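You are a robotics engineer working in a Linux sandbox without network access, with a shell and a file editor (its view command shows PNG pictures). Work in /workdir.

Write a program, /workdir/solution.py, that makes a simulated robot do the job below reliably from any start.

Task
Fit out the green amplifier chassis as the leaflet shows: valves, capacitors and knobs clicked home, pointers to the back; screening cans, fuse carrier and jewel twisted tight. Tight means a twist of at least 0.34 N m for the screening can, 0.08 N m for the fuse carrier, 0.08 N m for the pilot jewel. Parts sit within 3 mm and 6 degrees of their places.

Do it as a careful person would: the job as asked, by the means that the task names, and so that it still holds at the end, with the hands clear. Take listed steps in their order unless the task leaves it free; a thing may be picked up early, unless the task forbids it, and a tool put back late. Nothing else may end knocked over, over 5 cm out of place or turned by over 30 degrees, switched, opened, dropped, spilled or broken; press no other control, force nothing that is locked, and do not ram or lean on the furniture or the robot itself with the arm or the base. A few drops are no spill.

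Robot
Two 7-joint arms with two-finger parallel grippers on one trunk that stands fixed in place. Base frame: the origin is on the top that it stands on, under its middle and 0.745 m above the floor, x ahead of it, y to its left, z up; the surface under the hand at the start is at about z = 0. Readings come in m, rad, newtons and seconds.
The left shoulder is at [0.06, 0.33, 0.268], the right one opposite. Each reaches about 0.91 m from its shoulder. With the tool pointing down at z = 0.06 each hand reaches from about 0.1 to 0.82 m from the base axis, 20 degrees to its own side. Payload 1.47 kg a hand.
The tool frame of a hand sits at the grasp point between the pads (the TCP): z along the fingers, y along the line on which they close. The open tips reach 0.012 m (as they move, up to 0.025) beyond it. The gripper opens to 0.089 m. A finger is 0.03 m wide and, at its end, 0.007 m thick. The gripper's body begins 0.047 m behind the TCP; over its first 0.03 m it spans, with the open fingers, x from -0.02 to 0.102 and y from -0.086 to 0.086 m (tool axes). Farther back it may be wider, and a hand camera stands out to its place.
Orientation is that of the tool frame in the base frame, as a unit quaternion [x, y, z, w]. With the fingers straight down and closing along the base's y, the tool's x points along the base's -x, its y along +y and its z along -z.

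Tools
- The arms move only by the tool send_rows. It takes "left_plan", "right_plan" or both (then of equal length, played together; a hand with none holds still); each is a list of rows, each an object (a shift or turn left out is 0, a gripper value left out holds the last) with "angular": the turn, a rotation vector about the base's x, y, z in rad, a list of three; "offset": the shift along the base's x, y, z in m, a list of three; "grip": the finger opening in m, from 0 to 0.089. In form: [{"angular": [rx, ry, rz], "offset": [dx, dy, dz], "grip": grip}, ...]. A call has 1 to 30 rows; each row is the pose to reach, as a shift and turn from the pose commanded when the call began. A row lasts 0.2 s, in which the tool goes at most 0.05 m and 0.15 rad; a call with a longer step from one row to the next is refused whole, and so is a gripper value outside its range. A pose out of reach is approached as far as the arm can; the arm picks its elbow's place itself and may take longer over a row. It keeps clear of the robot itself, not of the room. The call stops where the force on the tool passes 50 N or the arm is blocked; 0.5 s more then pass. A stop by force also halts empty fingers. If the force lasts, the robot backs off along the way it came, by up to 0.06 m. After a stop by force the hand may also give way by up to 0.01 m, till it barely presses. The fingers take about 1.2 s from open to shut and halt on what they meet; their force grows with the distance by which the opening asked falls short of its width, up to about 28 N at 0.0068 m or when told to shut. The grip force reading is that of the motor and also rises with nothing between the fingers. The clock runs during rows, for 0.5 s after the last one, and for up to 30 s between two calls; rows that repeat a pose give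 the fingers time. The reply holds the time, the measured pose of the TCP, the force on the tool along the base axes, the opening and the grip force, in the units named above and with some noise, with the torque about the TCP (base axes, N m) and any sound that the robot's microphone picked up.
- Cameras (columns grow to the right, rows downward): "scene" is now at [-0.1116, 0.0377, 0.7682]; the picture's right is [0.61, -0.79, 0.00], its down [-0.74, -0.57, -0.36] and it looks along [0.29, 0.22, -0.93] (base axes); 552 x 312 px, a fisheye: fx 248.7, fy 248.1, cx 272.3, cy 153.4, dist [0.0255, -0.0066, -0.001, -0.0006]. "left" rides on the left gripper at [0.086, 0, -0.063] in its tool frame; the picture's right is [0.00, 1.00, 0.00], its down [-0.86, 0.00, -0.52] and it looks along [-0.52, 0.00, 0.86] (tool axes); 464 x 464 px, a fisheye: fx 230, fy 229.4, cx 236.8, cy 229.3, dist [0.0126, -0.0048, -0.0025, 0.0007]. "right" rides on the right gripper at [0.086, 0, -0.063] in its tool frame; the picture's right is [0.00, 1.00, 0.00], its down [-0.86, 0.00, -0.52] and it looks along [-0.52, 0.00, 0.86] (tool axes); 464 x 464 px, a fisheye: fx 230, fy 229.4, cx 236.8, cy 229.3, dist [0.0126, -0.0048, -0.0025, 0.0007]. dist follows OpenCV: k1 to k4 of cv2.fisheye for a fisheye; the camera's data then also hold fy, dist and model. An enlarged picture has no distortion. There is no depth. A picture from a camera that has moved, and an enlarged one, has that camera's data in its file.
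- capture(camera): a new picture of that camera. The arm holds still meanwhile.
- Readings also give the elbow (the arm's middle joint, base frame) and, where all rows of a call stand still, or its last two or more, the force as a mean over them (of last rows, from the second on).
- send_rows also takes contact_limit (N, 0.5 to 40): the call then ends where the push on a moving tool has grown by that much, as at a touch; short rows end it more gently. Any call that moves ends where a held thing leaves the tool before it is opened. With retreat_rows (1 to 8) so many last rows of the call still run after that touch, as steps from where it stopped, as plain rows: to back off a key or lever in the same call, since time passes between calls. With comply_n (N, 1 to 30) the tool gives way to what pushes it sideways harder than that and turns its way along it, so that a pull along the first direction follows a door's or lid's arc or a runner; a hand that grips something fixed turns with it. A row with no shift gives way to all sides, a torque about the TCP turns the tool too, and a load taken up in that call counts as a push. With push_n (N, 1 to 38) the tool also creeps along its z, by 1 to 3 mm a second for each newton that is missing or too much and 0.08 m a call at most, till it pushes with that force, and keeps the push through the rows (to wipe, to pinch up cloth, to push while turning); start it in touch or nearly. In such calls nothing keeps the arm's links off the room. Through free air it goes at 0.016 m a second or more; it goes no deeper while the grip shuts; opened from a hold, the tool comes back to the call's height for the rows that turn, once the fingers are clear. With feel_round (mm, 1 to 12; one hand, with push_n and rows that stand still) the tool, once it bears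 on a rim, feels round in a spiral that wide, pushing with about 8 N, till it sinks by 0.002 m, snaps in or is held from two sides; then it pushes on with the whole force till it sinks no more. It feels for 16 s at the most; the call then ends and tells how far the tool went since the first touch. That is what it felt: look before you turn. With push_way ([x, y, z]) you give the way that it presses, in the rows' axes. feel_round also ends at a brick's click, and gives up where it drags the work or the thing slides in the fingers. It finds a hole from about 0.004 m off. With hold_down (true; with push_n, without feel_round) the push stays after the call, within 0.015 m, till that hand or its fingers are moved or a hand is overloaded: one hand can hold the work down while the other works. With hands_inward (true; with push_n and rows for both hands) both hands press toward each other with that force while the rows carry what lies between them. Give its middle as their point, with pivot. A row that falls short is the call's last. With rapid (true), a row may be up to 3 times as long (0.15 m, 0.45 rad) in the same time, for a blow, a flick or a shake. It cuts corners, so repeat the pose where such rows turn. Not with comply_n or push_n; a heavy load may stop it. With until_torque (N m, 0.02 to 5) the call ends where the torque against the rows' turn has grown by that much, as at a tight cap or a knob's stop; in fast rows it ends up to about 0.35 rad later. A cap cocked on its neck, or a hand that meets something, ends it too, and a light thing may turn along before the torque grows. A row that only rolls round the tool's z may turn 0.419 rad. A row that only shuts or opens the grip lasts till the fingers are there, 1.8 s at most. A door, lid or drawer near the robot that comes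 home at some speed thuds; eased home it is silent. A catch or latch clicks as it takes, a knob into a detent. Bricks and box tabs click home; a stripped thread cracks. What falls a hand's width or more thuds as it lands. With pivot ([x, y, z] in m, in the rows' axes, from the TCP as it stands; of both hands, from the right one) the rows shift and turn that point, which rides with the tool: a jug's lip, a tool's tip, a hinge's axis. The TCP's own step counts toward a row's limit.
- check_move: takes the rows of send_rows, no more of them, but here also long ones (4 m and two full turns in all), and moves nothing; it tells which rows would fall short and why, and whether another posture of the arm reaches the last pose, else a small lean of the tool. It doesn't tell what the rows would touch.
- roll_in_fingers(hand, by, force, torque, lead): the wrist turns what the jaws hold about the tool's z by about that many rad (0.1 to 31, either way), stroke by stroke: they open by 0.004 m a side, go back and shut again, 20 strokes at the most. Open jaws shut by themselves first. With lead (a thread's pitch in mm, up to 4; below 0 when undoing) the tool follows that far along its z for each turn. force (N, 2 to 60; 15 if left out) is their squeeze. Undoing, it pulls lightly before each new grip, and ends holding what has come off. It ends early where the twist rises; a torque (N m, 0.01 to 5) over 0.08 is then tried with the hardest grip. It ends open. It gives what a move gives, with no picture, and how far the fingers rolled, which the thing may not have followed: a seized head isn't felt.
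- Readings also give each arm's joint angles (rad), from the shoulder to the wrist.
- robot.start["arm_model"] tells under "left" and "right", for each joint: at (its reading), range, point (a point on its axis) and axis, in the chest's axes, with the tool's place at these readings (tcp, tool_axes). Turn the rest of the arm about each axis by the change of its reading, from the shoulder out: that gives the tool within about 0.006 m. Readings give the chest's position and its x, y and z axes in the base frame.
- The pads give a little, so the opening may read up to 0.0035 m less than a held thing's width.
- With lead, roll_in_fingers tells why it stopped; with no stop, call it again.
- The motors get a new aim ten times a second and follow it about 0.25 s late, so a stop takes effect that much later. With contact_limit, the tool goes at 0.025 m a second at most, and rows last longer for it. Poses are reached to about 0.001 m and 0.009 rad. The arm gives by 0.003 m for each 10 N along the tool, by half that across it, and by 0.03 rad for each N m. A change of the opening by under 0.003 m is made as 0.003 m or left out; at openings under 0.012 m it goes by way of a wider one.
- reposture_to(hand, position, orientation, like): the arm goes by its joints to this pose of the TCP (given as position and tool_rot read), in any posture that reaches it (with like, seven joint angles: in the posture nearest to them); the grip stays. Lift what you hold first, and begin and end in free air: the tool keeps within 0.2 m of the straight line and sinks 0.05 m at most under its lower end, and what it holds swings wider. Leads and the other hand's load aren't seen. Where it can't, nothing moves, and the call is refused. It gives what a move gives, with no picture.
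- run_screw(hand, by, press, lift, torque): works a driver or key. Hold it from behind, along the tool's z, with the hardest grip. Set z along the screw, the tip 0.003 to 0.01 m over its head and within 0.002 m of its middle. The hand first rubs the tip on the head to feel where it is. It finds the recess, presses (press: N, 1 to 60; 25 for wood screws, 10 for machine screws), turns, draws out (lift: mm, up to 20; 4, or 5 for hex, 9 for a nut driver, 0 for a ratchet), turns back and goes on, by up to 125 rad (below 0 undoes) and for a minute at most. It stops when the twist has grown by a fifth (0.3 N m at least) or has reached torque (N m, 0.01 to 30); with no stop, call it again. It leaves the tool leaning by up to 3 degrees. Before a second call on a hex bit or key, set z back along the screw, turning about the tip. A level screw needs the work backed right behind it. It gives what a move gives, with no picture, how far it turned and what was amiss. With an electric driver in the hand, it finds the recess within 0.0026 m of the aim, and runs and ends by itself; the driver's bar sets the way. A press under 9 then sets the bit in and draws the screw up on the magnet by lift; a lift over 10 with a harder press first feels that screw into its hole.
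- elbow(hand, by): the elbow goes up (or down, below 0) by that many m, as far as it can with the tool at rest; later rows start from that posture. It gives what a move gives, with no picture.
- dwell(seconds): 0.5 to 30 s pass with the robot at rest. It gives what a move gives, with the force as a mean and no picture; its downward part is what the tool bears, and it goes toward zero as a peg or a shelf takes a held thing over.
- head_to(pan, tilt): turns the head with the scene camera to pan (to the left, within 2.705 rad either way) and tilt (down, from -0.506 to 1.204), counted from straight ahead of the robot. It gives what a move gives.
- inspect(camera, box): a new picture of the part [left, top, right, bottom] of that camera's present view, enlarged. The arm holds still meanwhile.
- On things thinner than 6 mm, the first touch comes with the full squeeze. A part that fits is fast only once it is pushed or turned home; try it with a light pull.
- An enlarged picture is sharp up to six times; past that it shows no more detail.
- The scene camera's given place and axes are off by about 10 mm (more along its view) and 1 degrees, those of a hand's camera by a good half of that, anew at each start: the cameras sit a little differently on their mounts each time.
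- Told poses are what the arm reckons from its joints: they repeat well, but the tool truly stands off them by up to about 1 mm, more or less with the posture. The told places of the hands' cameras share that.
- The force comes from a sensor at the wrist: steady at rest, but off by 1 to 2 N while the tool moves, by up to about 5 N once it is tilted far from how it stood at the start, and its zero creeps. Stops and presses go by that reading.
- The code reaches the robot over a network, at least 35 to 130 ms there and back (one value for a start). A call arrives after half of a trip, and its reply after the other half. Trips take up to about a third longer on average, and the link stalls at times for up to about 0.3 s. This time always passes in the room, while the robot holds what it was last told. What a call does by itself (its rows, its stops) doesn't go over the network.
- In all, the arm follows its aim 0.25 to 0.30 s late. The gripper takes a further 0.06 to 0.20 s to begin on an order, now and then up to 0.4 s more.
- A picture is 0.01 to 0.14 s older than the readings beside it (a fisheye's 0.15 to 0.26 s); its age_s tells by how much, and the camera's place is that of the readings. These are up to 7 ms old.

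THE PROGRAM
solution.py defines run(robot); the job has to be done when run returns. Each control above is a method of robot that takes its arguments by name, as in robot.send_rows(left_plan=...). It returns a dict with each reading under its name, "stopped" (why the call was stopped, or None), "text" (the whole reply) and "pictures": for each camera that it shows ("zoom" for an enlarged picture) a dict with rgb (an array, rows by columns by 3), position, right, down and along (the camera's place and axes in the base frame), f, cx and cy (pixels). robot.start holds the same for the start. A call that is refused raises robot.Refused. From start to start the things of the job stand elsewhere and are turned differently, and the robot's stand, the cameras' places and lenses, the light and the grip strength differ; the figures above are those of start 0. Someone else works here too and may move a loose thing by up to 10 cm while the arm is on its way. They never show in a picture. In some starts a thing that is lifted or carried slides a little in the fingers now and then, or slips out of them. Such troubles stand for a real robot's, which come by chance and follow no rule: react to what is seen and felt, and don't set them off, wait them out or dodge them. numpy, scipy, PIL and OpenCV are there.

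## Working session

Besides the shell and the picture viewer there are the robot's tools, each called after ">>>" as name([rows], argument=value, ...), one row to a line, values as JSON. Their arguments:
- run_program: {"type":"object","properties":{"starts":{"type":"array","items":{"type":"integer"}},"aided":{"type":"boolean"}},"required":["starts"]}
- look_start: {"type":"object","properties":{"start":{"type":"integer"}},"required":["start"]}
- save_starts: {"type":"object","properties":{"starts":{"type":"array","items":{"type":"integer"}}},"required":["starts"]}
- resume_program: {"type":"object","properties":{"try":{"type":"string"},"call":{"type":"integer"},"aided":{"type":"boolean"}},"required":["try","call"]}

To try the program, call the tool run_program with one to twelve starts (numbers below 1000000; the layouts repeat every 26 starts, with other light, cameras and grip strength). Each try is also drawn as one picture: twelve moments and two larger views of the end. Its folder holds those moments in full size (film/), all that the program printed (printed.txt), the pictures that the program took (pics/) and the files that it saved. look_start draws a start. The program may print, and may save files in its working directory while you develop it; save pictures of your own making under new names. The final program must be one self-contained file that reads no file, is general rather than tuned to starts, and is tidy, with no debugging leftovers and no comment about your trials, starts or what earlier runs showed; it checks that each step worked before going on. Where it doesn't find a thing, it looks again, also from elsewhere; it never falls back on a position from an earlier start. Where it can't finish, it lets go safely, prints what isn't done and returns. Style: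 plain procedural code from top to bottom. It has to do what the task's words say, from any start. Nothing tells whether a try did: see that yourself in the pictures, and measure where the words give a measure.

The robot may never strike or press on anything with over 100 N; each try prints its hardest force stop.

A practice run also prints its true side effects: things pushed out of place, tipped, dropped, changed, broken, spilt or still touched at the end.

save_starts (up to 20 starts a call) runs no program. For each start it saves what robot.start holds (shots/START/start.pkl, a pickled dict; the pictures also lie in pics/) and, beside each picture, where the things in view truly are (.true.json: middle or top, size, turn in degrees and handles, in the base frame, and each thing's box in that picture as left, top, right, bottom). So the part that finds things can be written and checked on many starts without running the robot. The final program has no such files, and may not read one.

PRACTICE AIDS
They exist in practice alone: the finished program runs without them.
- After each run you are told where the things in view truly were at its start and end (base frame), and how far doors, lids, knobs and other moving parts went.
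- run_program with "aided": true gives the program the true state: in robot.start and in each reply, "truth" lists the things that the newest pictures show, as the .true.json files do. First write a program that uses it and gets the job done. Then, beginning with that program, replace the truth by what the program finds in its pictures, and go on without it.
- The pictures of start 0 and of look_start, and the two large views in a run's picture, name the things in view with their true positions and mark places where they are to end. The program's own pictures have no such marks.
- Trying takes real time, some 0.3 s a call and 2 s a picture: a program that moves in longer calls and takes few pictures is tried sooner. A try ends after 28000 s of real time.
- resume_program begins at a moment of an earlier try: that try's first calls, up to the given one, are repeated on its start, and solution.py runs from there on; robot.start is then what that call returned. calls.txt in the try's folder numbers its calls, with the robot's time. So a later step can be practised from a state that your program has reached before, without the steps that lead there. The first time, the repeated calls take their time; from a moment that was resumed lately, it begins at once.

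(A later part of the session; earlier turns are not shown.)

```bash
cd /workdir; python3 dev/odd.py 032_start37 | grep -v '^tw' | grep -v 'stroke turned' | cut -c1-200 | head -120
```

```text
== 032_start37
182 x:knob [254 43 23] x:knob [-229 -17 37]
297 knob [411 92 11] cost 1.0 -> [240 90 23] [0 0 1]
336 knob NO PLAN 1 0
358 knob NO PLAN 1 0
358 knob FAILED knob
468 capa INSERT FAILED
491 capa CHASSIS 4 22 (array([-0.11, 0.02, 0 ]), np.float64(0.11745690282252756))
551 capa INSERT FAILED
576 capa CHASSIS 4 21 (array([0.01, -0.01, -0.01]), np.float64(0.058456599369897964))
594 capa SWING left dq 1.62 err 1.05 [-79.5 -222.9 -125.6] stopped (left hand): the held thing left the tool; the comma
594 capa HEARD reposture_to heard: thud
594 capa travel failed 0 3 [-0.07 0.01 0.93 2.26 -0.69 0.71 -1.01] [0.76 0.43 -0.12 1.93 -0.86 1.46 -0.72]
595 capa SLIPPED at [199 164 188]
595 capa INSERT FAILED
611 capa CHASSIS 4 23 (array([-0.04, 0.01, 0.12]), np.float64(0.01830174982964485))
```

```bash
cd /workdir; cat dev/src/a_base.py dev/src/b_arm.py dev/src/c_world.py dev/src/d_motion.py
```

```text
"""Fit out the green amplifier chassis.

The program finds the chassis, calibrates the hand cameras on its sockets and surveys the bench.
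Then it takes the parts in the leaflet's order: it looks at each from close by, stands it up if it
lies, brings it over its place and pushes or twists it home. All lengths are in metres unless a
table says mm. The bench frame has its origin on the table under the middle of the chassis, x along
the row of sockets towards the small ones and y to the back.
"""
import cv2
import numpy as np
from scipy.optimize import least_squares
from scipy.sparse.csgraph import dijkstra
from scipy.spatial.transform import Rotation

MM = 0.001
UP = np.array([0.0, 0.0, 1.0])
HANDS = ('left', 'right')
NOW = {}        # the robot and its latest readings
BENCH = {}      # the bench frame and the fixed solids round it
PARTS = []      # the parts as last seen, loose or fitted
HELD = {}       # hand -> the part in it, with its pose in the tool frame
MOUNTS = {}     # hand -> where its camera sits, and the correction to that
BARRED = []     # tool poses that the arm failed to reach or to work from
TRAIL = []      # the postures that the arms have swung through
RANDOM = np.random.default_rng(1)


# ---------------------------------------------------------------- geometry

def vec(*values):
    return np.array(values, float)


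def unit(v):
    return v / np.maximum(np.linalg.norm(v, axis=-1, keepdims=True), 1e-12)


def turn(vector):
    return Rotation.from_rotvec(vector).as_matrix()


def turn_between(start, end):
    return Rotation.from_matrix(end @ start.T).as_rotvec()


def about_z(angle):
    c, s, o = np.cos(angle), np.sin(angle), np.zeros(np.shape(angle))
    return np.stack([c, -s, o, s, c, o, o, o, o + 1], -1).reshape(np.shape(angle) + (3, 3))


def about_y(angle):
    c, s, o = np.cos(angle), np.sin(angle), np.zeros(np.shape(angle))
    return np.stack([c, o, s, o, o + 1, o, -s, o, c], -1).reshape(np.shape(angle) + (3, 3))


def frame(z, x=(1.0, 0.02, 0.01)):
    """Axes with this z, and with their x as near to the given one as can be."""
    z = unit(np.asarray(z, float))
    x = unit(x - z * np.dot(z, x))
    return np.stack([x, np.cross(z, x), z], -1)


def on_bench(x, y, z):
    """The base-frame point for bench coordinates in mm."""
    return BENCH['origin'] + BENCH['axes'] @ vec(x, y, z) * MM


def in_bench(points):
    return (points - BENCH['origin']) @ BENCH['axes'] / MM


# ---------------------------------------------------------------- the arms

UPPER_ARM, FOREARM, WRIST = vec(0.0525, 0, 0.293), vec(-0.0775, 0, 0.3425), vec(-0.076, 0, 0.2468)
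SHOULDER = {'left': vec(0.06, 0.33, 0.268), 'right': vec(0.06, -0.33, 0.268)}
JOINT_SIGN = {'left': vec(-1, 1, -1, 1, -1, 1, -1), 'right': np.ones(7)}
JOINT_LOW = vec(-2.9, -1.9, -2.9, 0.05, -2.9, -1.5, -2.9)
JOINT_HIGH = vec(2.9, 1.9, 2.9, 3.05, 2.9, 2.4, 2.9)
JOINT_WEIGHT = vec(1, 1, 1, 1, 0.8, 0.8, 0.6)


def forward(hand, joints):
    """Tool position and axes, elbow, wrist and the forearm's direction for one or many postures."""
    q = np.moveaxis(joints * JOINT_SIGN[hand], -1, 0)
    upper = about_z(q[0]) @ about_y(q[1]) @ about_z(q[2])
    fore = upper @ about_y(q[3])
    last = fore @ about_z(q[4]) @ about_y(q[5])
    elbow = SHOULDER[hand] + upper @ UPPER_ARM
    wrist = elbow + fore @ FOREARM
    return wrist + last @ WRIST, last @ about_z(q[6] + np.pi), elbow, wrist, fore[..., 2]


def within_limits(joints):
    return ((joints > JOINT_LOW) & (joints < JOINT_HIGH)).all(-1)


def postures(hand, position, axes, count=90):
    """The postures that reach a tool pose, sampled over the last joint."""
    q7 = np.tile(np.linspace(-2.85, 2.85, count), 2)
    last = axes @ about_z(-q7 - np.pi)
    span = position - last @ WRIST - SHOULDER[hand]
    a, b = np.linalg.norm(UPPER_ARM), np.linalg.norm(FOREARM)
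    bend = ((span ** 2).sum(1) - a * a - b * b) / (2 * a * b)
    q4 = np.arccos(bend.clip(-1, 1)) + np.arctan2(*UPPER_ARM[::2]) - np.arctan2(*FOREARM[::2])
    local = about_y(-q4) @ UPPER_ARM + FOREARM
    u, v = (span * last[:, :, 0]).sum(1), (span * last[:, :, 2]).sum(1)
    share = local[:, 2] / np.hypot(u, v)
    good = (np.abs(bend) < 0.985) & (np.abs(share) < 1)
    angle = np.arctan2(u, v) + np.repeat([1, -1], count) * np.arccos(share.clip(-1, 1))
    z = np.sin(angle)[:, None] * last[:, :, 0] + np.cos(angle)[:, None] * last[:, :, 2]
    x = (span - local[:, 2:] * z) / local[:, :1]
    fore = np.stack([x, np.cross(z, x), z], -1)
    y = np.einsum('nji,nj->ni', fore, last[:, :, 1])
    q5, q6 = np.arctan2(-y[:, 0], y[:, 1]), (2 - angle) % (2 * np.pi) - 2
    upper = fore @ about_y(-q4)
    found = []
    for s in (1, -1):
        q1 = np.arctan2(s * upper[:, 1, 2], s * upper[:, 0, 2])
        q3 = np.arctan2(s * upper[:, 2, 1], -s * upper[:, 2, 0])
        q = np.c_[q1, s * np.arccos(upper[:, 2, 2].clip(-1, 1)), q3, q4, q5, q6, q7] * JOINT_SIGN[hand]
        found.append(q[good & within_limits(q)])
    return np.vstack(found)


def awkwardness(hand, joints):
    """Low for a posture with the elbow up and the joints well inside their ranges."""
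    room = np.minimum(joints - JOINT_LOW, JOINT_HIGH - joints)
    return (4 * (0.57 - forward(hand, joints)[2][..., 2]) + 0.15 * joints[..., 2] ** 2
            + 0.12 * joints[..., 4] ** 2 + 0.05 * joints[..., 0] ** 2 + 2 * (0.2 - room).clip(0).sum(-1))


def follow(hand, joints, position, axes):
    """The posture in which the arm arrives when rows lead it to a pose nearby, or None."""
    for _ in range(25):
        p, r = forward(hand, joints + np.vstack([np.zeros(7), 1e-5 * np.eye(7)]))[:2]
        error = np.r_[position - p[0], 0.3 * turn_between(r[0], axes)]
        if np.linalg.norm(error) < 3e-4:
            return joints if within_limits(joints) else None
        spin = (r[1:] @ r[0].T)[:, [2, 0, 1], [1, 2, 0]]
        slope = np.c_[p[1:] - p[0], 0.3 * spin].T / 1e-5
        step = slope.T @ np.linalg.solve(slope @ slope.T + 1e-4 * np.eye(6), error)
        joints = joints + step * min(1.0, 0.25 / np.abs(step).max())
    return None


def fingertip(gap):
    """How far the fingertips reach beyond the TCP at this opening."""
    return np.sqrt(0.055 ** 2 - (gap / 2 - 0.0089) ** 2) - 0.030


def hand_balls(gap):
    """The gripper as balls (x, y, z, radius) in the tool frame."""
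    tip, half = fingertip(gap) / MM, gap / 2 / MM
    balls = [(0, 0, -130, 39), (0, 0, -165, 42), (-44, 0, -100, 24), (88, 0, -83, 27), (55, 0, -112, 14)]
    for s in (1, -1):
        balls += [(x, s * (half + y), tip, 0) for x in (-15, -5, 5, 15) for y in (0, 6)]
        balls += [(x, s * (half + 3.5), tip - z, 3.5) for x in (-11.5, 11.5) for z in (7, 16, 26, 38)]
        balls += [(x, s * (half + 5.5), tip - z, 5.5) for x in (-4, 4) for z in (14, 25)]
        balls += [(0, s * (half + 10), -20, 11), (0, s * (half + 20), -38, 14), (0, s * (half + 30), -57, 16),
                  (0, s * 32, -70, 24), (0, s * 11, -70, 24), (0, s * 24, -100, 31), (0, s * 40, -165, 18)]
    return np.array(balls) * MM


def arm_balls(hand, joints):
    """The arm from the flange back to the elbow, as centres (..., n, 3) and radii."""
    position, axes, elbow, wrist, along = forward(hand, joints)
    centres = [position - back * axes[..., 2] for back in (0.205, 0.25)]
    centres += [wrist - back * along for back in (0, 0.07, 0.14, 0.21, 0.28)]
    centres += [elbow, elbow + 0.25 * (SHOULDER[hand] - elbow)]
    return np.stack(centres, -2), vec(50, 55, 70, 62, 56, 58, 66, 82, 68) * MM


# ---------------------------------------------------------------- the room

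BOARD_TOP = 12
BOXES = {                                   # bench mm: x, y and z from and to
    'board': (-401, 400, -160, 120, 0, BOARD_TOP),
    'label': (-381, -271, -158, -137, 0, BOARD_TOP + 0.1),
    'chassis': (-160, 160, -85, 85, 0, 62),
    'transformer': (-151, -80, 28, 83, 0, 124),
    'choke': (76, 138, 32, 79, 0, 112),
    'rack': (-322, -200, -105, 92, 0, 27),
    'block': (324, 365, -95, -53, 0, 32),
    'cloth': (-700, -446, -380, -64, 0, 60),
    'back wall': (-900, 1300, 398, 600, 0, 1500),
    'posters': (-900, 1300, 378, 600, 150, 1500),
    'behind the leaflet': (-215, 215, 325, 400, 0, 370),
    'side wall': (-900, -715, -600, 600, 0, 1500),
    'cabinet': (790, 1300, -100, 600, 0, 300),
}
PLACES = {                                  # bench mm: x, y, and the radius and top of the fitting there
    'knob': [(x, -62, 5, 77) for x in (128, 80, 32, -16)],
    'jewel': [(-73, -62, 10, 82)],
    'fuse': [(-129, -62, 9.5, 82)],
    'capacitor': [(-36, 52, 21.5, 80), (19, 52, 21.5, 80)],
    'small valve': [(x, -8, 11.5, 77) for x in (39, 85, 131)],
    'can': [(x, -8, 11.5, 77) for x in (39, 85, 131)],
    'footed valve': [(x, -8, 16.5, 77) for x in (-16, -71, -126)],
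}
BROWN_SOCKET = PLACES['footed valve'][2]


def box(x0, x1, y0, y1, z0, z1):
    middle = on_bench((x0 + x1) / 2, (y0 + y1) / 2, (z0 + z1) / 2)
    return middle, BENCH['axes'], vec(x1 - x0, y1 - y0, z1 - z0) * MM / 2


def rod(start, end, radius):
    return (start + end) / 2, frame(end - start), vec(radius, np.linalg.norm(end - start) / 2)


def leaflet(x, y, yaw, doubt):
    """The leaning leaflet, shifted and turned from its usual stand, and widened by the doubt in that."""
    axes = about_z(BENCH['yaw'] + yaw) @ turn([-0.51, 0, 0])
    return on_bench(x, 183 + y, 0) + axes @ vec(0, 0, 150) * MM, axes, vec(210 + doubt, 2, 165) * MM


def set_bench(origin, yaw):
    """Lay the fixed solids out round the chassis. A solid is its middle, its axes and its half sizes."""
    BENCH.update(origin=origin, yaw=yaw, axes=about_z(yaw))
    solids = {name: box(*limits) for name, limits in BOXES.items()}
    for x, y, radius, top in {place for places in PLACES.values() for place in places}:
        solids[x, y] = rod(on_bench(x, y, 60), on_bench(x, y, top), radius * MM)
    solids['leaflet'] = leaflet(0, -30, 0, 100)
    solids['pole foot'] = rod(vec(0, 0, 0), vec(0, 0, 0.04), 0.053)
    solids['pole neck'] = rod(vec(0, 0, 0), vec(0, 0, 0.12), 0.042)
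    solids['bracket'] = (vec(-0.022, 0.003, 0.115), np.eye(3), vec(0.116, 0.037, 0.022))
    solids['pole'] = rod(vec(0.01, 0.005, 0.1), vec(-0.03, 0.005, 0.7), 0.035)
    solids['head'] = rod(vec(-0.06, 0, 0.66), vec(-0.06, 0, 0.9), 0.12)
    for hand, top in SHOULDER.items():
        solids[hand, 'foot'] = rod(top * (1, 1, 0), top * (1, 1, 0.06), 0.064)
        solids[hand, 'column'] = rod(top * (1, 1, 0), top, 0.056)
        solids[hand, 'shoulder'] = rod(top - 0.075 * UP, top + 0.07 * UP, 0.103)
    BENCH['solids'] = solids


def distance(points, solid):
    middle, axes, half = solid
    x, y, z = np.abs(axes.T @ (points - middle).T)
    x, y = (x - half[0], y - half[1]) if len(half) == 3 else (np.hypot(x, y) - half[0], -1.0)
    z = z - half[-1]
    outside = np.sqrt(np.maximum(x, 0) ** 2 + np.maximum(y, 0) ** 2 + np.maximum(z, 0) ** 2)
    return outside + np.minimum(np.maximum(np.maximum(x, y), z), 0)


def clearance(centres, radii, solids, far=0.04):
    """The room between sets of balls (..., n, 3) and the table or the solids, up to far."""
    flat = centres.reshape(-1, 3)
    radius = np.broadcast_to(radii, centres.shape[:-1]).ravel()
    room = np.minimum(flat[:, 2] - radius, far)
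    low, high = (np.ascontiguousarray(flat.T) + side * (radius + far) for side in (-1, 1))
    middles, axes, halves = (np.array(values) for values in zip(*[(m, a, (h[0], h[-2], h[-1])) for m, a, h in solids]))
    extents = (np.abs(axes) * halves[:, None]).sum(-1)
    starts, ends = middles - extents, middles + extents
    for k in np.flatnonzero(((low.min(1) < ends) & (high.max(1) > starts)).all(1)):
        near = np.flatnonzero(((low < ends[k, :, None]) & (high > starts[k, :, None])).all(0))
        if len(near):
            room[near] = np.minimum(room[near], distance(flat[near], solids[k]) - radius[near])
    return room.reshape(centres.shape[:-1]).min(-1)


def room_for(positions, axes, balls, solids):
    """The clearance of balls in the tool frame, for tool poses."""
    return clearance(positions[..., None, :] + balls[:, :3] @ np.swapaxes(axes, -1, -2), balls[:, 3], solids, 0.015)


def obstacles(hand, but=()):
    """All that this hand must keep clear of, the other arm included."""
    other = HANDS[hand == 'left']
    position, axes, elbow, wrist, _ = forward(other, joints_of(other))
    solids = [solid for name, solid in BENCH['solids'].items() if not any(name is b or name == b for b in but)]
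    solids += [rod(position + 0.03 * axes[:, 2], position - 0.3 * axes[:, 2], 0.11),
               rod(wrist, elbow, 0.11), rod(elbow, SHOULDER[other], 0.085)]
    return solids + [solid for part in PARTS if not any(part is b for b in but) for solid in part_solids(part)]


def all_balls(hand, joints, balls):
    """The balls at the tool and then those of the arm, for postures (n, 7): centres and radii."""
    position, axes = forward(hand, joints)[:2]
    on_arm, radii = arm_balls(hand, joints)
    at_tool = position[:, None] + balls[:, :3] @ axes.transpose(0, 2, 1)
    return np.concatenate([at_tool, on_arm], 1), np.r_[balls[:, 3], radii]


def arm_room(hand, joints, balls, solids):
    """The clearance of the arm and of the balls at its tool, from the solids and from the upper arm."""
    centres, radii = all_balls(hand, joints, balls)
    outer, upper = centres[:, :-6] - SHOULDER[hand], centres[:, -2:-1] - SHOULDER[hand]
    share = ((outer * upper).sum(-1) / (upper ** 2).sum(-1)).clip(0, 1)
    own = np.linalg.norm(outer - share[..., None] * upper, axis=-1) - radii[:-6] - 0.065
    return np.minimum(clearance(centres, radii, solids), own.min(-1))


# ---------------------------------------------------------------- motion

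PARKED = {'left': vec(-1.5, -0.2, 0, 1.9, 0, 1.4, 1.5), 'right': vec(0.2, -0.95, 0, 1.95, 0, 2.14, -1.9)}


def call(name, **arguments):
    reply = getattr(NOW['robot'], name)(**arguments)
    NOW.update(reply)
    if 'passed its limit' in (reply.get('stopped') or ''):
        BENCH['doubted'] = True
    return reply


def joints_of(hand):
    return np.array(NOW[hand + '_joint angles'], float)


def pose_of(hand):
    return np.array(NOW[hand + '_position'], float), Rotation.from_quat(NOW[hand + '_tool_rot']).as_matrix()


def gap_of(hand):
    return NOW[hand + '_finger_gap']


def send(hand, rows, **options):
    return call('send_rows', **{hand + '_plan': rows}, **options)


def set_grip(hand, gap):
    return send(hand, [{'grip': float(gap)}])


def slide(hand, position, axes=None, step=0.035, **options):
    """Move the tool along a straight line. True if it got there."""
    while True:
        here, now = pose_of(hand)
        shift, spin = position - here, np.zeros(3) if axes is None else turn_between(now, axes)
        count = max(1, int(np.ceil(max(np.linalg.norm(shift) / step, np.linalg.norm(spin) / 0.13))))
        rows = [{'offset': (shift * k / count).tolist(), 'angular': (spin * k / count).tolist()}
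                for k in range(1, min(count, 30) + 1)]
        stopped = send(hand, rows, **options)['stopped']
        if stopped or count <= 30 or np.linalg.norm(pose_of(hand)[0] - here) < 0.01:
            return apart(pose_of(hand), (position, now if axes is None else axes)) < 0.003


def apart(one, other):
    """How far two tool poses are from each other, a radian counting as 5 cm."""
    return np.linalg.norm(one[0] - other[0]) + 0.05 * np.linalg.norm(turn_between(one[1], other[1]))


def tool_balls(hand):
    """The gripper as it is now, with the part that it holds."""
    balls = hand_balls(gap_of(hand))
    return np.vstack([balls, part_balls(HELD[hand])]) if hand in HELD else balls


def swing_is_clear(hand, start, end, balls, solids, margins):
    """Whether the straight way in joint space is clear, and stays near the tool's straight line."""
    share = np.linspace(0, 1, int(np.abs(end - start).max() / 0.035) + 3)[:, None]
    joints = start + share * (end - start)
    way = forward(hand, joints)[0]
    if np.linalg.norm(way - way[0] - share * (way[-1] - way[0]), axis=1).max() > 0.15:
        return False
    if way[:, 2].min() < min(way[0, 2], way[-1, 2]) - 0.035:
        return False
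    gone = [np.linalg.norm(way - way[k], axis=1) + 0.1 * np.abs(joints - joints[k]).max(1) for k in (0, -1)]
    needed = np.minimum(0.02, np.minimum(margins[0] + 0.1 * gone[0], margins[1] + 0.1 * gone[1]) - 0.003)
    return bool((arm_room(hand, joints, balls, solids) > needed).all())


def handy_postures(hand, start, goal):
    """Postures that are likely to help on the way: the last ones used, ones lifted off both ends, and
    upright ones in between."""
    found = TRAIL[-6:]
    for joints in (start, goal):
        position, axes = forward(hand, joints)[:2]
        inward = unit(SHOULDER[hand] - position) * (1, 1, 0)
        for shift in (0.07 * UP, 0.16 * UP, 0.1 * UP + 0.08 * inward, 0.1 * UP - 0.1 * inward, -0.1 * axes[:, 2]):
            found.append(follow(hand, joints, position + shift, axes))
    for share in (0, 0.25, 0.5, 0.75, 1):
        q = start + share * (goal - start)
        found += [vec(q[0] + q[2], lean, 0, bend, 0, np.pi - lean - bend, q[6])
                  for lean, bend in ((-0.1, 2.0), (-0.4, 2.1), (0.2, 1.6))]
        found += list(q + (0, -0.2, 0, -0.2, 0, 0, 0) + 0.4 * RANDOM.standard_normal((6, 7)))
    return [q for q in found if q is not None and within_limits(q)]


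def explore(hand, start, goal, balls, solids):
    """Postures that link two ends by short, clear swings, found by growing a random tree from each."""
    trees = [[(q, arm_room(hand, q[None], balls, solids)[0], [q])] for q in (start, goal)]

    def grow(tree, target):
        near, margin, way = min(tree, key=lambda node: (((node[0] - target) * JOINT_WEIGHT) ** 2).sum())
        while np.abs(target - near).max() > 1e-6:
            q = near + (target - near) * min(1, 0.3 / np.abs(target - near).max())
            room = arm_room(hand, q[None], balls, solids)[0]
            x, y, z = in_bench(forward(hand, q)[0])
            if (room < min(0.012, margin) or y < -350 or abs(x) > 600 or z > 600
                    or not swing_is_clear(hand, near, q, balls, solids, (margin, room))):
                return near, way, False
            near, margin, way = q, room, way + [q]
            tree.append((near, margin, way))
        return near, way, True

    for k in range(600):
        one, other = trees[k % 2], trees[1 - k % 2]
        target = one[RANDOM.integers(len(one))][0] + 0.5 * RANDOM.standard_normal(7)
        tip, way, _ = grow(one, target.clip(JOINT_LOW + 0.02, JOINT_HIGH - 0.02))
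        _, rest, met = grow(other, tip)
        if met:
            return way[1:] + rest[1:-1]
    return []


def shortest_way(hand, nodes, balls, solids, least):
    """The shortest chain of clear swings from the first posture to the second, by way of those of the
    others that have the least room; or None."""
    nodes = np.array(nodes)
    room = arm_room(hand, nodes, balls, solids)
    keep = np.r_[True, True, room[2:] > least]
    nodes, room = nodes[keep], room[keep]
    change = np.abs(nodes[:, None] - nodes) * JOINT_WEIGHT
    cost, checked = change.max(-1) + 0.15 * change.sum(-1) + 0.6, set()
    for _ in range(250 if least > 0 else 2000):
        total, before = dijkstra(cost, indices=1, return_predecessors=True)
        if not np.isfinite(total[0]):
            break
        way = [0]
        while way[-1] != 1:
            way.append(before[way[-1]])
        for a, b in zip(way, way[1:]):
            if (a, b) not in checked and not swing_is_clear(hand, nodes[a], nodes[b], balls, solids, room[[a, b]]):
                cost[a, b] = cost[b, a] = 0
                break
            checked.add((a, b))
        else:
            return list(nodes[way[1:]])
    return None


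def find_way(hand, start, goal, balls, solids):
    """Postures to pass through on the way to the goal, the goal being the last; None if there is no way.
    A solid that is very near at either end counts as smaller, so that the others keep their margin."""
    centres, radii = all_balls(hand, np.array([start, goal]), balls)
    rooms = [(distance(centres.reshape(-1, 3), solid) - np.tile(radii, 2)).min() for solid in solids]
    solids = [(middle, axes, half - max(0, 0.009 - room)) for (middle, axes, half), room in zip(solids, rooms)]
    return (shortest_way(hand, [start, goal] + handy_postures(hand, start, goal), balls, solids, 0.012)
            or shortest_way(hand, [start, goal] + explore(hand, start, goal, balls, solids), balls, solids, -1))


def swing(hand, joints, pose=None, halvings=4):
    """Move by the joints. A swing that the robot refuses is made in halves, and a short one by rows."""
    position, axes = pose or forward(hand, joints)[:2]
    TRAIL.append(joints)
    try:
        return not call('reposture_to', hand=hand, position=position.tolist(), like=joints.tolist(),
                        orientation=Rotation.from_matrix(axes).as_quat().tolist())['stopped']
    except NOW['robot'].Refused:
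        start = joints_of(hand)
    if halvings and np.abs(joints - start).max() > 0.2:
        return swing(hand, (start + joints) / 2, None, halvings - 1) and swing(hand, joints, pose, halvings - 1)
    return apart(pose_of(hand), (position, axes)) < 0.1 and slide(hand, position, axes, step=0.02, contact_limit=10)


def withdraw(hand):
    """If the tool stands close to something, slide it straight out to where it has more room."""
    (position, axes), balls, solids = pose_of(hand), tool_balls(hand), obstacles(hand)
    least, options = room_for(position, axes, balls, solids), []
    for direction in (UP, unit(UP - axes[:, 2]), -axes[:, 2]) if least < 0.01 else ():
        for length in (0.015, 0.03, 0.045, 0.065):
            way = position + np.linspace(0, length, 8)[:, None] * direction
            joints = follow(hand, joints_of(hand), way[-1], axes)
            if joints is not None and room_for(way, axes, balls, solids).min() > least - 0.0015:
                options.append((min(0.013, arm_room(hand, joints[None], balls, solids)[0]) - 0.02 * length, way[-1]))
    room, goal = max(options, key=lambda option: option[0], default=(-1, None))
    if room > least:
        slide(hand, goal, axes, step=0.015)


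def travel(hand, goal, pose=None):
    """Take the arm through free air to a posture, and to the exact tool pose if one is given."""
    gap = gap_of(hand)
    for effort in range(3):
        withdraw(hand)
        way = find_way(hand, joints_of(hand), goal, tool_balls(hand), obstacles(hand))
        if way is not None and all(swing(hand, q) for q in way[:-1]) and swing(hand, goal, pose):
            return True
        dbg('  travel failed', effort, 'no way' if way is None else len(way), joints_of(hand).round(2), goal.round(2))
        if gap_of(hand) < gap - 0.005:
            break
    return False


def take_turn(hand):
    """Park the other arm, so that this one has the bench to itself."""
    other = HANDS[hand == 'left']
    if np.linalg.norm(pose_of(other)[0] - forward(other, PARKED[other])[0]) > 0.02:
        travel(other, PARKED[other])


def best_posture(hand, position, axes, balls, solids, margin, near=None):
    """The easiest clear posture for a tool pose, with its cost; (None, inf) if there is none."""
    options = postures(hand, position, axes)
    if len(options):
        cost = awkwardness(hand, options)
        if near is not None:
            cost = cost + 0.3 * (np.abs(options - near) * JOINT_WEIGHT).max(1)
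        order = np.argsort(cost)
        order = np.r_[order[:4], order[4:40:3]]
        room = arm_room(hand, options[order], balls, solids)
        cost = np.where(room > margin, cost[order] - 15 * room + 60 * (0.028 - room).clip(0), np.inf)
        if cost.min() < 5:
            return options[order[cost.argmin()]], cost.min()
    return None, np.inf
```

```bash
cd /workdir; cat dev/src/i_plan.py dev/src/g_parts.py
```

```text
# ---------------------------------------------------------------- planning

ZONES = {                                   # mm: the stretch of a part's axis that the pads may hold
    'knob': (7, 21), 'jewel': (0, 14), 'fuse': (18, 31), 'capacitor': (2, 69), 'small valve': (10, 48),
    'can': (0, 69), 'footed valve': (42, 78),
}
SEATED = {                                  # bench mm: the height of a fitted part's underside
    'knob': 65, 'jewel': 65, 'fuse': 64, 'capacitor': 63, 'small valve': 70, 'can': 64, 'footed valve': 64,
}
HEADINGS = np.arange(16) * np.pi / 8
LET_GO = 0.009                              # how much wider than a part the fingers open to release it


def wary_balls(gap):
    """The gripper with a margin: a slight one at the fingers and a wider one behind them."""
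    balls = hand_balls(gap)
    balls[:, 3] += np.where(balls[:, 2] > -0.025, 0.0012, 0.005)
    return balls


def in_tool(part, position, axes):
    return {'kind': part['kind'], 'at': (part['at'] - position) @ axes, 'axes': axes.T @ part['axes']}


def in_base(held, position, axes):
    return {'kind': held['kind'], 'at': position + axes @ held['at'], 'axes': axes @ held['axes']}


def tool_for(held, part):
    """The tool pose that puts the held part into this pose."""
    axes = part['axes'] @ held['axes'].T
    return part['at'] - axes @ held['at'], axes


def holds_of(part, rough):
    """The stretches by which the pads can hold the part. Each has a frame, its ends along that frame's z,
    whether the part is wider below it, the spins about z at which the fingers may close, and a cost."""
    kind, at, axes = part['kind'], part['at'], part['axes']
    if abs(axes[2, 2]) > 0.8:
        spins = np.arange(0, 24, 6 if kind == 'knob' else 1) * np.pi / 12
    else:
        rolls = np.arange(-4, 5) * 0.15 if rough > 1 else np.arange(-2, 3) * 0.2
        spins = np.arctan2(axes[2, 1], axes[2, 0]) + np.r_[rolls, rolls + np.pi]
    holds = [(at, axes, *ZONES[kind], kind == 'footed valve' or (kind == 'knob' and axes[2, 2] > 0.8), spins, 0)]
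    if rough and kind == 'footed valve':
        holds.append((at, axes, 14, 40, False, spins, 0.2))
    elif rough > 1 and abs(axes[2, 2]) < 0.5 and kind != 'small valve':
        ends = frame(axes[:, 2], UP)[:, [1, 2, 0]]
        holds += [(middle_of(part) + aside * MM * ends[:, 0], ends, -3, 3, False, (0, np.pi), 0.05 * abs(aside))
                  for aside in ((0, 7, -7) if kind in ('can', 'capacitor') else (0,))]
    return holds


def pad_places(low, high, ledge, lean, least):
    """Where the fingertips may lie, across and along a stretch, for a tool that is this far off a straight
    grip from its top; and what each place costs."""
    along, beyond = (a.reshape(-1, 1) for a in np.meshgrid(np.arange(low - 12, high + 12, 2),
                                                           (-9, -7, -5, -3, -1.5, 0, 1.5, 3, 6, 9)))
    line, sin, cos = np.arange(-20, 110), np.sin(lean), np.cos(lean)
    across = beyond * np.sign(round(sin, 3))
    depth = np.minimum(15 - np.abs(across * cos - (line - along) * sin),
                       19 - np.abs(across * sin + (line - along) * cos - 19))
    grasp = (depth / 3).clip(0, 1) * ((line >= low) & (line <= high))
    length = grasp.sum(1) + 1e-6
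    cost = 8 / length + 0.008 * np.abs(grasp @ line / length - (low + 2 * high) / 3) + 0.01 * np.abs(beyond[:, 0] - 6 * abs(sin))
    good = (length >= least) & ~(ledge & ((depth > 0) & (line < low)).any(1))
    return across[good, 0] * MM, along[good, 0] * MM, cost[good]


def grips_of(part, leans, rough, skew=0):
    """The ways to take a part that leave the gripper room, one for each direction of the tool, with the
    places that the tool may take. With a skew the closing fingers turn the part by that angle."""
    aligned, grips = placed(part['kind'], middle_of(part), about_z(skew) @ part['axes']), []
    for at, own, low, high, ledge, spins, more in holds_of(aligned, rough):
        corners = (corners_of(aligned) - at) @ own
        corners = corners[(corners[:, 2] >= low * MM) | (not ledge)]
        for lean in leans:
            across, along, costs = pad_places(low, high, ledge, lean, 2.5 if rough > 1 else 6)
            for spin in spins:
                spun, reach = own @ about_z(spin), corners @ about_z(spin)[:, 1]
                axes, width = spun @ about_y(np.pi - lean), np.ptp(reach)
                if axes[2, 2] < -0.4 and len(costs):
                    tips = np.c_[across, np.full(len(along), reach.min() + width / 2), along]
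                    grips.append({'part': aligned, 'axes': axes, 'width': width, 'skew': abs(skew), 'costs': costs,
                                  'positions': at + tips @ spun.T - fingertip(width) * axes[:, 2],
                                  'cost': more + 2 * max(0, axes[2, 2] + 0.72) + 1.2 * abs(axes[2, 1]) + 2 * abs(skew)})
    return grips


def clear_places(grip, part, solids):
    """The places of a grip at which the fingers have room, open and shut: cost, position and opening."""
    shut, options = room_for(grip['positions'], grip['axes'], wary_balls(grip['width']), solids), {}
    free = np.flatnonzero(shut > 0)
    for wider, more in ((0.006, 0.6), (0.016, 0)) if len(free) else ():
        gap = min(0.089, grip['width'] + wider + 0.04 * grip['skew'])
        room = room_for(grip['positions'][free], grip['axes'], wary_balls(gap), solids + part_solids(part))
        for k, least in zip(free, np.minimum(shut[free], room)):
            if least > 0:
                options[k] = (grip['costs'][k] + more - 80 * min(least, 0.003), grip['positions'][k], gap)
    return sorted(options.values(), key=lambda option: option[0])


def way_in(hand, position, axes, balls, solids, backs, carried=np.zeros((0, 4))):
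    """The posture from which the tool can slide to a pose, the step back to there, and the cost; or None."""
    if any(apart((position, axes), pose) < 0.018 for pose in BARRED):
        return None
    joints, cost = best_posture(hand, position, axes, balls[:2], solids, 0.008, joints_of(hand))
    for back in backs if joints is not None else ():
        start = follow(hand, joints, position + back, axes)
        if (start is not None and arm_room(hand, start[None], np.vstack([balls, carried]), solids)[0] > 0.006
                and room_for(position + np.linspace(0, 1, 12)[:, None] * back, axes, balls, solids).min() > 0):
            return {'position': position, 'axes': axes, 'joints': start, 'back': back, 'cost': 0.3 * cost}
    return None


def way_to_put(hand, held, width, goals, solids):
    """The best way to bring the held part down into one of the goal poses, or None."""
    if not goals:
        return None
    positions, axes = (np.array(values) for values in zip(*[tool_for(held, goal) for goal in goals]))
    balls = np.vstack([wary_balls(width), wary_balls(min(0.089, width + LET_GO))])
    room = room_for(positions, axes, balls, solids)
    costs, ways = vec(*[goal['cost'] for goal in goals]) - 80 * room.clip(None, 0.01), []
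    for k in [k for k in np.argsort(costs) if room[k] > 0][:60]:
        if len(ways) >= 4 and costs[k] > min(way['cost'] for way in ways):
            break
        way = way_in(hand, positions[k], axes[k], balls, solids, np.outer((0.03, 0.05, 0.08, 0.11), UP), part_balls(held))
        if way:
            ways.append(dict(way, goal=goals[k], cost=way['cost'] + costs[k]))
    return min(ways, key=lambda way: way['cost'], default=None)


def seats(held, place):
    """The poses that the held part may have in its place. A knob must be held by the flats of its bar."""
    kind, yaws = held['kind'], np.arange(24) * np.pi / 12
    if kind == 'knob':
        yaws = [BENCH['yaw'] + np.pi / 2] if abs(held['axes'][1, 1]) > 0.99 else []
    return [{'kind': kind, 'at': on_bench(*place[:2], SEATED[kind]), 'axes': about_z(yaw), 'cost': 0} for yaw in yaws]


def ease_of_taking(hand, spot, solids):
    """For each heading of a part's top, the cost of a grip from that side when the part lies at the spot."""
    return [best_posture(hand, spot + 0.05 * UP, axes, hand_balls(0.04), solids, 0.008)[1]
            for axes in about_z(HEADINGS) @ about_y(np.pi + 0.75)]


def free_spots(hand, part):
    """A few roomy, level spots within easy reach where the part can be put down, each with its costs."""
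    spots = grid(on_bench(0, -70, 0), BENCH['axes'], (0.46, 0.2), 0.02).reshape(-1, 3)
    spots[:, 2] = [floor_under(spot) for spot in spots]
    x, y, _ = in_bench(spots).T
    x0, x1, y0, y1 = BOXES['board'][:4]
    to_edge = np.abs(np.max([x0 - x, x - x1, y0 - y, y - y1], 0)) * MM
    solids = obstacles(hand, [part, 'board'])
    room = np.min([distance(spots + 0.012 * UP, solid) for solid in solids], 0)
    away = np.linalg.norm(spots - part['at'], axis=1)
    cost = (4 * np.abs(np.linalg.norm((spots - SHOULDER[hand])[:, :2], axis=1) - 0.42) - 15 * room.clip(None, 0.11)
            + 0.7 * away + 0.5 * part.get('moves', 0) * (away < 0.1) + 0.2 * RANDOM.random(len(spots)))
    cost[(room < 0.05) | (to_edge < (0.03 if height_of(part['kind']) < 0.04 else 0.05))] = np.inf
    found = []
    while len(found) < 5 and np.isfinite(cost.min()):
        found.append((spots[cost.argmin()], cost.min()))
        cost[np.linalg.norm(spots - found[-1][0], axis=1) < 0.11] = np.inf
    return [(spot, cost - found[0][1], ease_of_taking(hand, spot, solids)) for spot, cost in found]


def rests(held, width, spots, may_lie=True):
    """Poses in which the held part may be let go so that it is easier to fit: standing, if it can stand,
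    or lying so that it can be taken from its top."""
    kind, goals, balls = held['kind'], [], np.vstack([wary_balls(width), wary_balls(min(0.089, width + LET_GO))])
    lean, pitches = np.arctan2(-held['axes'][0, 2], -held['axes'][2, 2]), {}
    if abs(held['axes'][1, 2]) < 0.7 and kind in ('knob', 'jewel', 'capacitor', 'can'):
        tilts = (0, 0.15, 0.3, 0.45, 0.56) if kind == 'knob' else (0,)
        pitches = {np.sign(lean) * tilt - lean: 2.5 * tilt ** 2 for tilt in tilts}
    if may_lie:
        pitches.update({np.sign(lean) * np.pi / 2 - lean: 2} if abs(held['axes'][1, 2]) < 0.7 else {0: 2, 0.4: 2, -0.4: 2})
    for pitch, cost in pitches.items():
        tool = about_y(np.pi + pitch)
        level = in_base(held, np.zeros(3), tool)
        lowest = corners_of(level)[:, 2].min()
        drop = max(0, lowest - (balls[:, :3] @ tool[2] - balls[:, 3]).min() + 0.0002)
        if tool[2, 2] > -0.45 or drop > (0.007 if kind == 'knob' or cost else 0):
            continue
        for axes in about_z(HEADINGS) @ level['axes']:
            heading = np.cos(HEADINGS - np.arctan2(axes[1, 2], axes[0, 2])).argmax()
            for spot, more, ease in spots:
                later = 0.4 * min(ease[heading], 5) if axes[2, 2] < 0.7 else 0
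                goals.append(dict(placed(kind, spot + (middle_of(level)[2] - lowest + drop) * UP, axes),
                                  cost=cost + more + later + 150 * drop + 2 * max(0, tool[2, 2] + 0.72)))
    return goals


def plan(hand, part, grips, goals_for):
    """The best of the grips from which the part can be brought into one of its goal poses, or None."""
    solids, puts, plans = obstacles(hand, [part]), {}, []
    telling = [0, 2] if part['kind'] == 'knob' else [2]
    for grip in sorted(grips, key=lambda grip: grip['cost'] + grip['costs'].min()):
        axes, middling = grip['axes'], grip['positions'][grip['costs'].argmin()]
        if len(plans) >= 8:
            break
        if not len(postures(hand, middling + 0.02 * unit(SHOULDER[hand] - middling), axes)):
            continue
        along, misses = -0.07 * axes[:, 2], 0
        backs = [0.07 * unit(UP + unit(along)), along, 0.07 * UP, along * (1, 1, 0.4), 0.045 * UP, along * (0.7, 0.7, 0.3)]
        for cost, position, gap in clear_places(grip, part, solids):
            held = in_tool(grip['part'], position, axes)
            key = (*np.round(middle_of(held) / 0.003), *np.round(held['axes'][:, telling] * 20).ravel())
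            if key in puts and puts[key] is None:
                continue
            pick = way_in(hand, position, axes, wary_balls(gap), solids + part_solids(part), backs)
            if pick:
                puts[key] = way_to_put(hand, held, grip['width'], goals_for(held, grip['width']), solids)
                if puts[key]:
                    plans.append(dict(pick, held=held, width=grip['width'], gap=gap, put=puts[key],
                                      cost=grip['cost'] + cost + pick['cost'] + puts[key]['cost']))
                    break
            misses += not pick
            if misses >= 4:
                break
    return min(plans, key=lambda found: found['cost'], default=None)


def plan_fit(hand, part, place):
    """A grip from which the part can go straight into its place, the straighter the better."""
    most = 22.5 if part['kind'] == 'knob' else 60
    grips = grips_of(part, np.radians(np.arange(-most, most + 1, 7.5)), 0)
    for grip in grips:
        grip['cost'] += 0.8 * np.arccos(min(1, -grip['axes'][:, 2] @ part['axes'][:, 2]))
    return plan(hand, part, grips, lambda held, width: seats(held, place))


def plan_rest(hand, part):
    """A grip from which the part can be put down better. A short part is stood up if that can be done,
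    and awkward grips are tried last."""
    spots, near, all_round = free_spots(hand, part), np.arange(-67.5, 68, 7.5), np.arange(-172.5, 181, 7.5)
    stages = [(all_round, 1, [0], False), (all_round, 2, [0], False)][:1 + part.get('moves', 0)]
    stages *= part['kind'] in ('knob', 'jewel')
    stages += [(near, 1, [0], True), (all_round, 1, [0], True), (all_round, 2, [0], True),
               (all_round[1::2], 2, (0.3, -0.3, 0.55, -0.55), True)]
    for leans, rough, skews, may_lie in stages:
        grips = [grip for skew in skews for grip in grips_of(part, np.radians(leans), rough, skew)]
        found = plan(hand, part, grips, lambda held, width: rests(held, width, spots, may_lie))
        if found:
            return found
    return None


def way_to_push(hand, part, push, solids):
    """The best way to set the shut fingers down behind a part so that they can push it this far, or None."""
    foot, balls, ways = vec(*middle_of(part)[:2], corners_of(part)[:, 2].min() + 0.008), wary_balls(0), []
    for tilt in ((0, 0, 0), (0.2, 0, 0), (-0.2, 0, 0), (0, 0.2, 0), (0, -0.2, 0)):
        for axes in frame(-UP, push) @ turn(tilt) @ about_z(np.arange(4) * np.pi / 2):
            starts = foot - fingertip(0) * axes[:, 2] - np.arange(0.01, 0.08, 0.002)[:, None] * unit(push)
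            start = starts[np.argmax(room_for(starts, axes, balls, part_solids(part)) > 0.002)]
            room = room_for(start + np.linspace(0, 1, 12)[:, None] * push, axes, balls, solids).min()
            if room > 0 and way_in(hand, start + push, axes, balls, solids, [0.07 * UP]):
                way = way_in(hand, start, axes, balls, solids + part_solids(part), [0.07 * UP])
                if way:
                    ways.append(dict(way, push=push, cost=way['cost'] + np.linalg.norm(tilt) - 100 * min(room, 0.005)))
    return min(ways, key=lambda way: way['cost'], default=None)


def plan_push(hand, part):
    """A short push, along its length or across, that brings a part to where it can be gripped; or None."""
    at, solids, balls = part['at'], obstacles(hand, [part]), part_balls(part)
    heading = np.arctan2(part['axes'][1, 2], part['axes'][0, 2]) if abs(part['axes'][2, 2]) < 0.9 else BENCH['yaw']
    for length in (0.05, 0.1, 0.15):
        for push in length * about_z(heading + vec(0, 2, 1, 3) * np.pi / 2)[:, :, 0]:
            room = room_for(np.linspace(0, 1, 12)[:, None] * push, np.eye(3), balls, solids)
            level = floor_under(middle_of(part) + push) == floor_under(middle_of(part))
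            way = level and room.min() > min(0, room[0]) - 0.003 and way_to_push(hand, part, push, solids)
            if way:
                part['at'] = at + push
                helps, part['at'] = plan_rest(hand, part), at
                if helps:
                    return way
    return None


# ---------------------------------------------------------------- the parts

def turned(*profile):
    """The corners of a body of revolution, from (radius, height) pairs in mm."""
    ring = about_z(np.arange(24) * np.pi / 12)[:, :, 0]
    return np.vstack([radius * ring + height * UP for radius, height in profile]) * MM


def prism(low, high, *half_outline):
    return np.array([(x, side * y, z) for x, y in half_outline for side in (1, -1) for z in (low, high)]) * MM


# A part's own frame has its origin in the middle of its underside, z up, and x along a knob's pointer.
# Its shape is a stack of convex pieces, each of one material.
SHAPES = {
    'knob': [('cream', turned((11.4, 0), (11.4, 5.5))),
             ('cream', prism(5.5, 21, (-12, 6.4), (5.3, 6.4), (16.7, 0.8))),
             ('line', prism(21, 21.1, (0, 0.8), (15.5, 0.8)))],
    'jewel': [('mirror', turned((11.3, 0), (11.3, 14))), ('metal', turned((11.3, 14), (11.3, 14.1))),
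              ('red', turned((9.2, 14.1), (8, 18), (5, 21.3), (1, 22.7)))],
    'fuse': [('metal', turned((3, 0), (3, 10.7))), ('black', turned((3.7, 10.7), (3.7, 18))),
             ('black', turned((11.5, 18), (11.5, 30.3), (10, 31.3)))],
    'capacitor': [('blue', turned((16, 0), (17.3, 1.4), (17.3, 68.6), (16, 70))),
                  ('disc', turned((13.5, 70), (13.5, 70.1)))],
    'small valve': [('pins', turned((6.5, 0), (6.5, 6))),
                    ('glass', turned((9, 6), (10.4, 8), (10.4, 47), (9, 51.5), (6, 54.6), (2, 56)))],
    'can': [('mirror', turned((14.6, 0), (14.6, 0.1))), ('metal', turned((14.6, 0.1), (14.6, 69.4))),
            ('mirror', turned((14.6, 69.4), (14.6, 69.5)))],
    'footed valve': [('pins', turned((3.8, 0), (9.8, 2), (9.8, 13.3))),
                     ('foot', turned((15.6, 13.3), (16.3, 14.1), (16.3, 39.3))),
                     ('glass', turned((15.1, 39.3), (15.1, 76.7), (13.6, 81.6), (9.4, 85.5), (3.3, 87.7)))],
}
HULLS = {                                   # mm: radius and heights of the cylinders that hold a part
    'knob': [(11.5, 0, 5.5), (6, 5.5, 21)], 'jewel': [(11.4, 0, 15), (8, 15, 23)], 'fuse': [(3.7, 0, 18), (11.7, 18, 31.3)],
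    'capacitor': [(17.5, 0, 70)], 'small valve': [(6.5, 0, 6), (10.5, 6, 56)], 'can': [(14.8, 0, 69.5)],
    'footed valve': [(10, 0, 12.5), (16.2, 12.5, 90)],
}
RACK_HOLES = {'small valve': [(-223.5, y, 21) for y in (-75, -5, 65)],      # bench mm of the underside
              'footed valve': [(-291.5, y, 15) for y in (-75, -5, 65)]}


def height_of(kind):
    return HULLS[kind][-1][2] * MM


def middle_of(part):
    return part['at'] + part['axes'][:, 2] * height_of(part['kind']) / 2


def placed(kind, middle, axes):
    return {'kind': kind, 'at': middle - axes[:, 2] * height_of(kind) / 2, 'axes': axes}


def corners_of(part):
    return part['at'] + np.vstack([corners for _, corners in SHAPES[part['kind']]]) @ part['axes'].T


def part_solids(part):
    at, axes = part['at'], part['axes']
    solids = [(at + axes[:, 2] * (low + high) / 2 * MM, axes, vec(radius, (high - low) / 2) * MM)
              for radius, low, high in HULLS[part['kind']]]
    if part['kind'] == 'knob':
        solids.append((at + axes @ vec(2.4, 0, 13.3) * MM, axes, vec(14.4, 6.4, 7.7) * MM))
    return solids


def part_balls(part):
    """The part as a set of small balls on its outside."""
    balls = []
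    for radius, low, high in HULLS[part['kind']]:
        heights = np.linspace(low + 2, high - 2, int((high - low) / 14) + 2)
        balls += [turned(*[(radius - 2, z) for z in heights])[::3]]
    if part['kind'] == 'knob':
        balls += [prism(8, 19, (-10, 4.4), (14.7, 0))]
    centres = part['at'] + np.vstack(balls) @ part['axes'].T
    return np.c_[centres, np.full(len(centres), 0.002)]


def floor_under(point):
    """The height of the table, the board, the rack or the chassis under this point."""
    x, y, _ = in_bench(point)
    tops = [z1 for x0, x1, y0, y1, _, z1 in (BOXES[name] for name in ('board', 'rack', 'chassis'))
            if x0 < x < x1 and y0 < y < y1]
    return max(tops, default=0) * MM


def rest_turns(kind, count):
    """The ways in which a loose part can lie or stand, in so many headings."""
    yaws = about_z(np.arange(count) * 2 * np.pi / count)
    if kind == 'knob':
        return np.array([yaw @ turn([lean, 0, 0]) for lean in (0, 1.8, -1.8, np.pi) for yaw in yaws[::2]])
    lying = {'fuse': (np.pi / 2, 1.15), 'jewel': (np.pi / 2, 2.29)}.get(kind, (np.pi / 2,))
    standing = {'footed valve': (), 'small valve': (0,)}.get(kind, (0, np.pi))
    return np.array([yaw @ about_y(lean) for lean in lying for yaw in yaws] + [about_y(lean) for lean in standing])
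```

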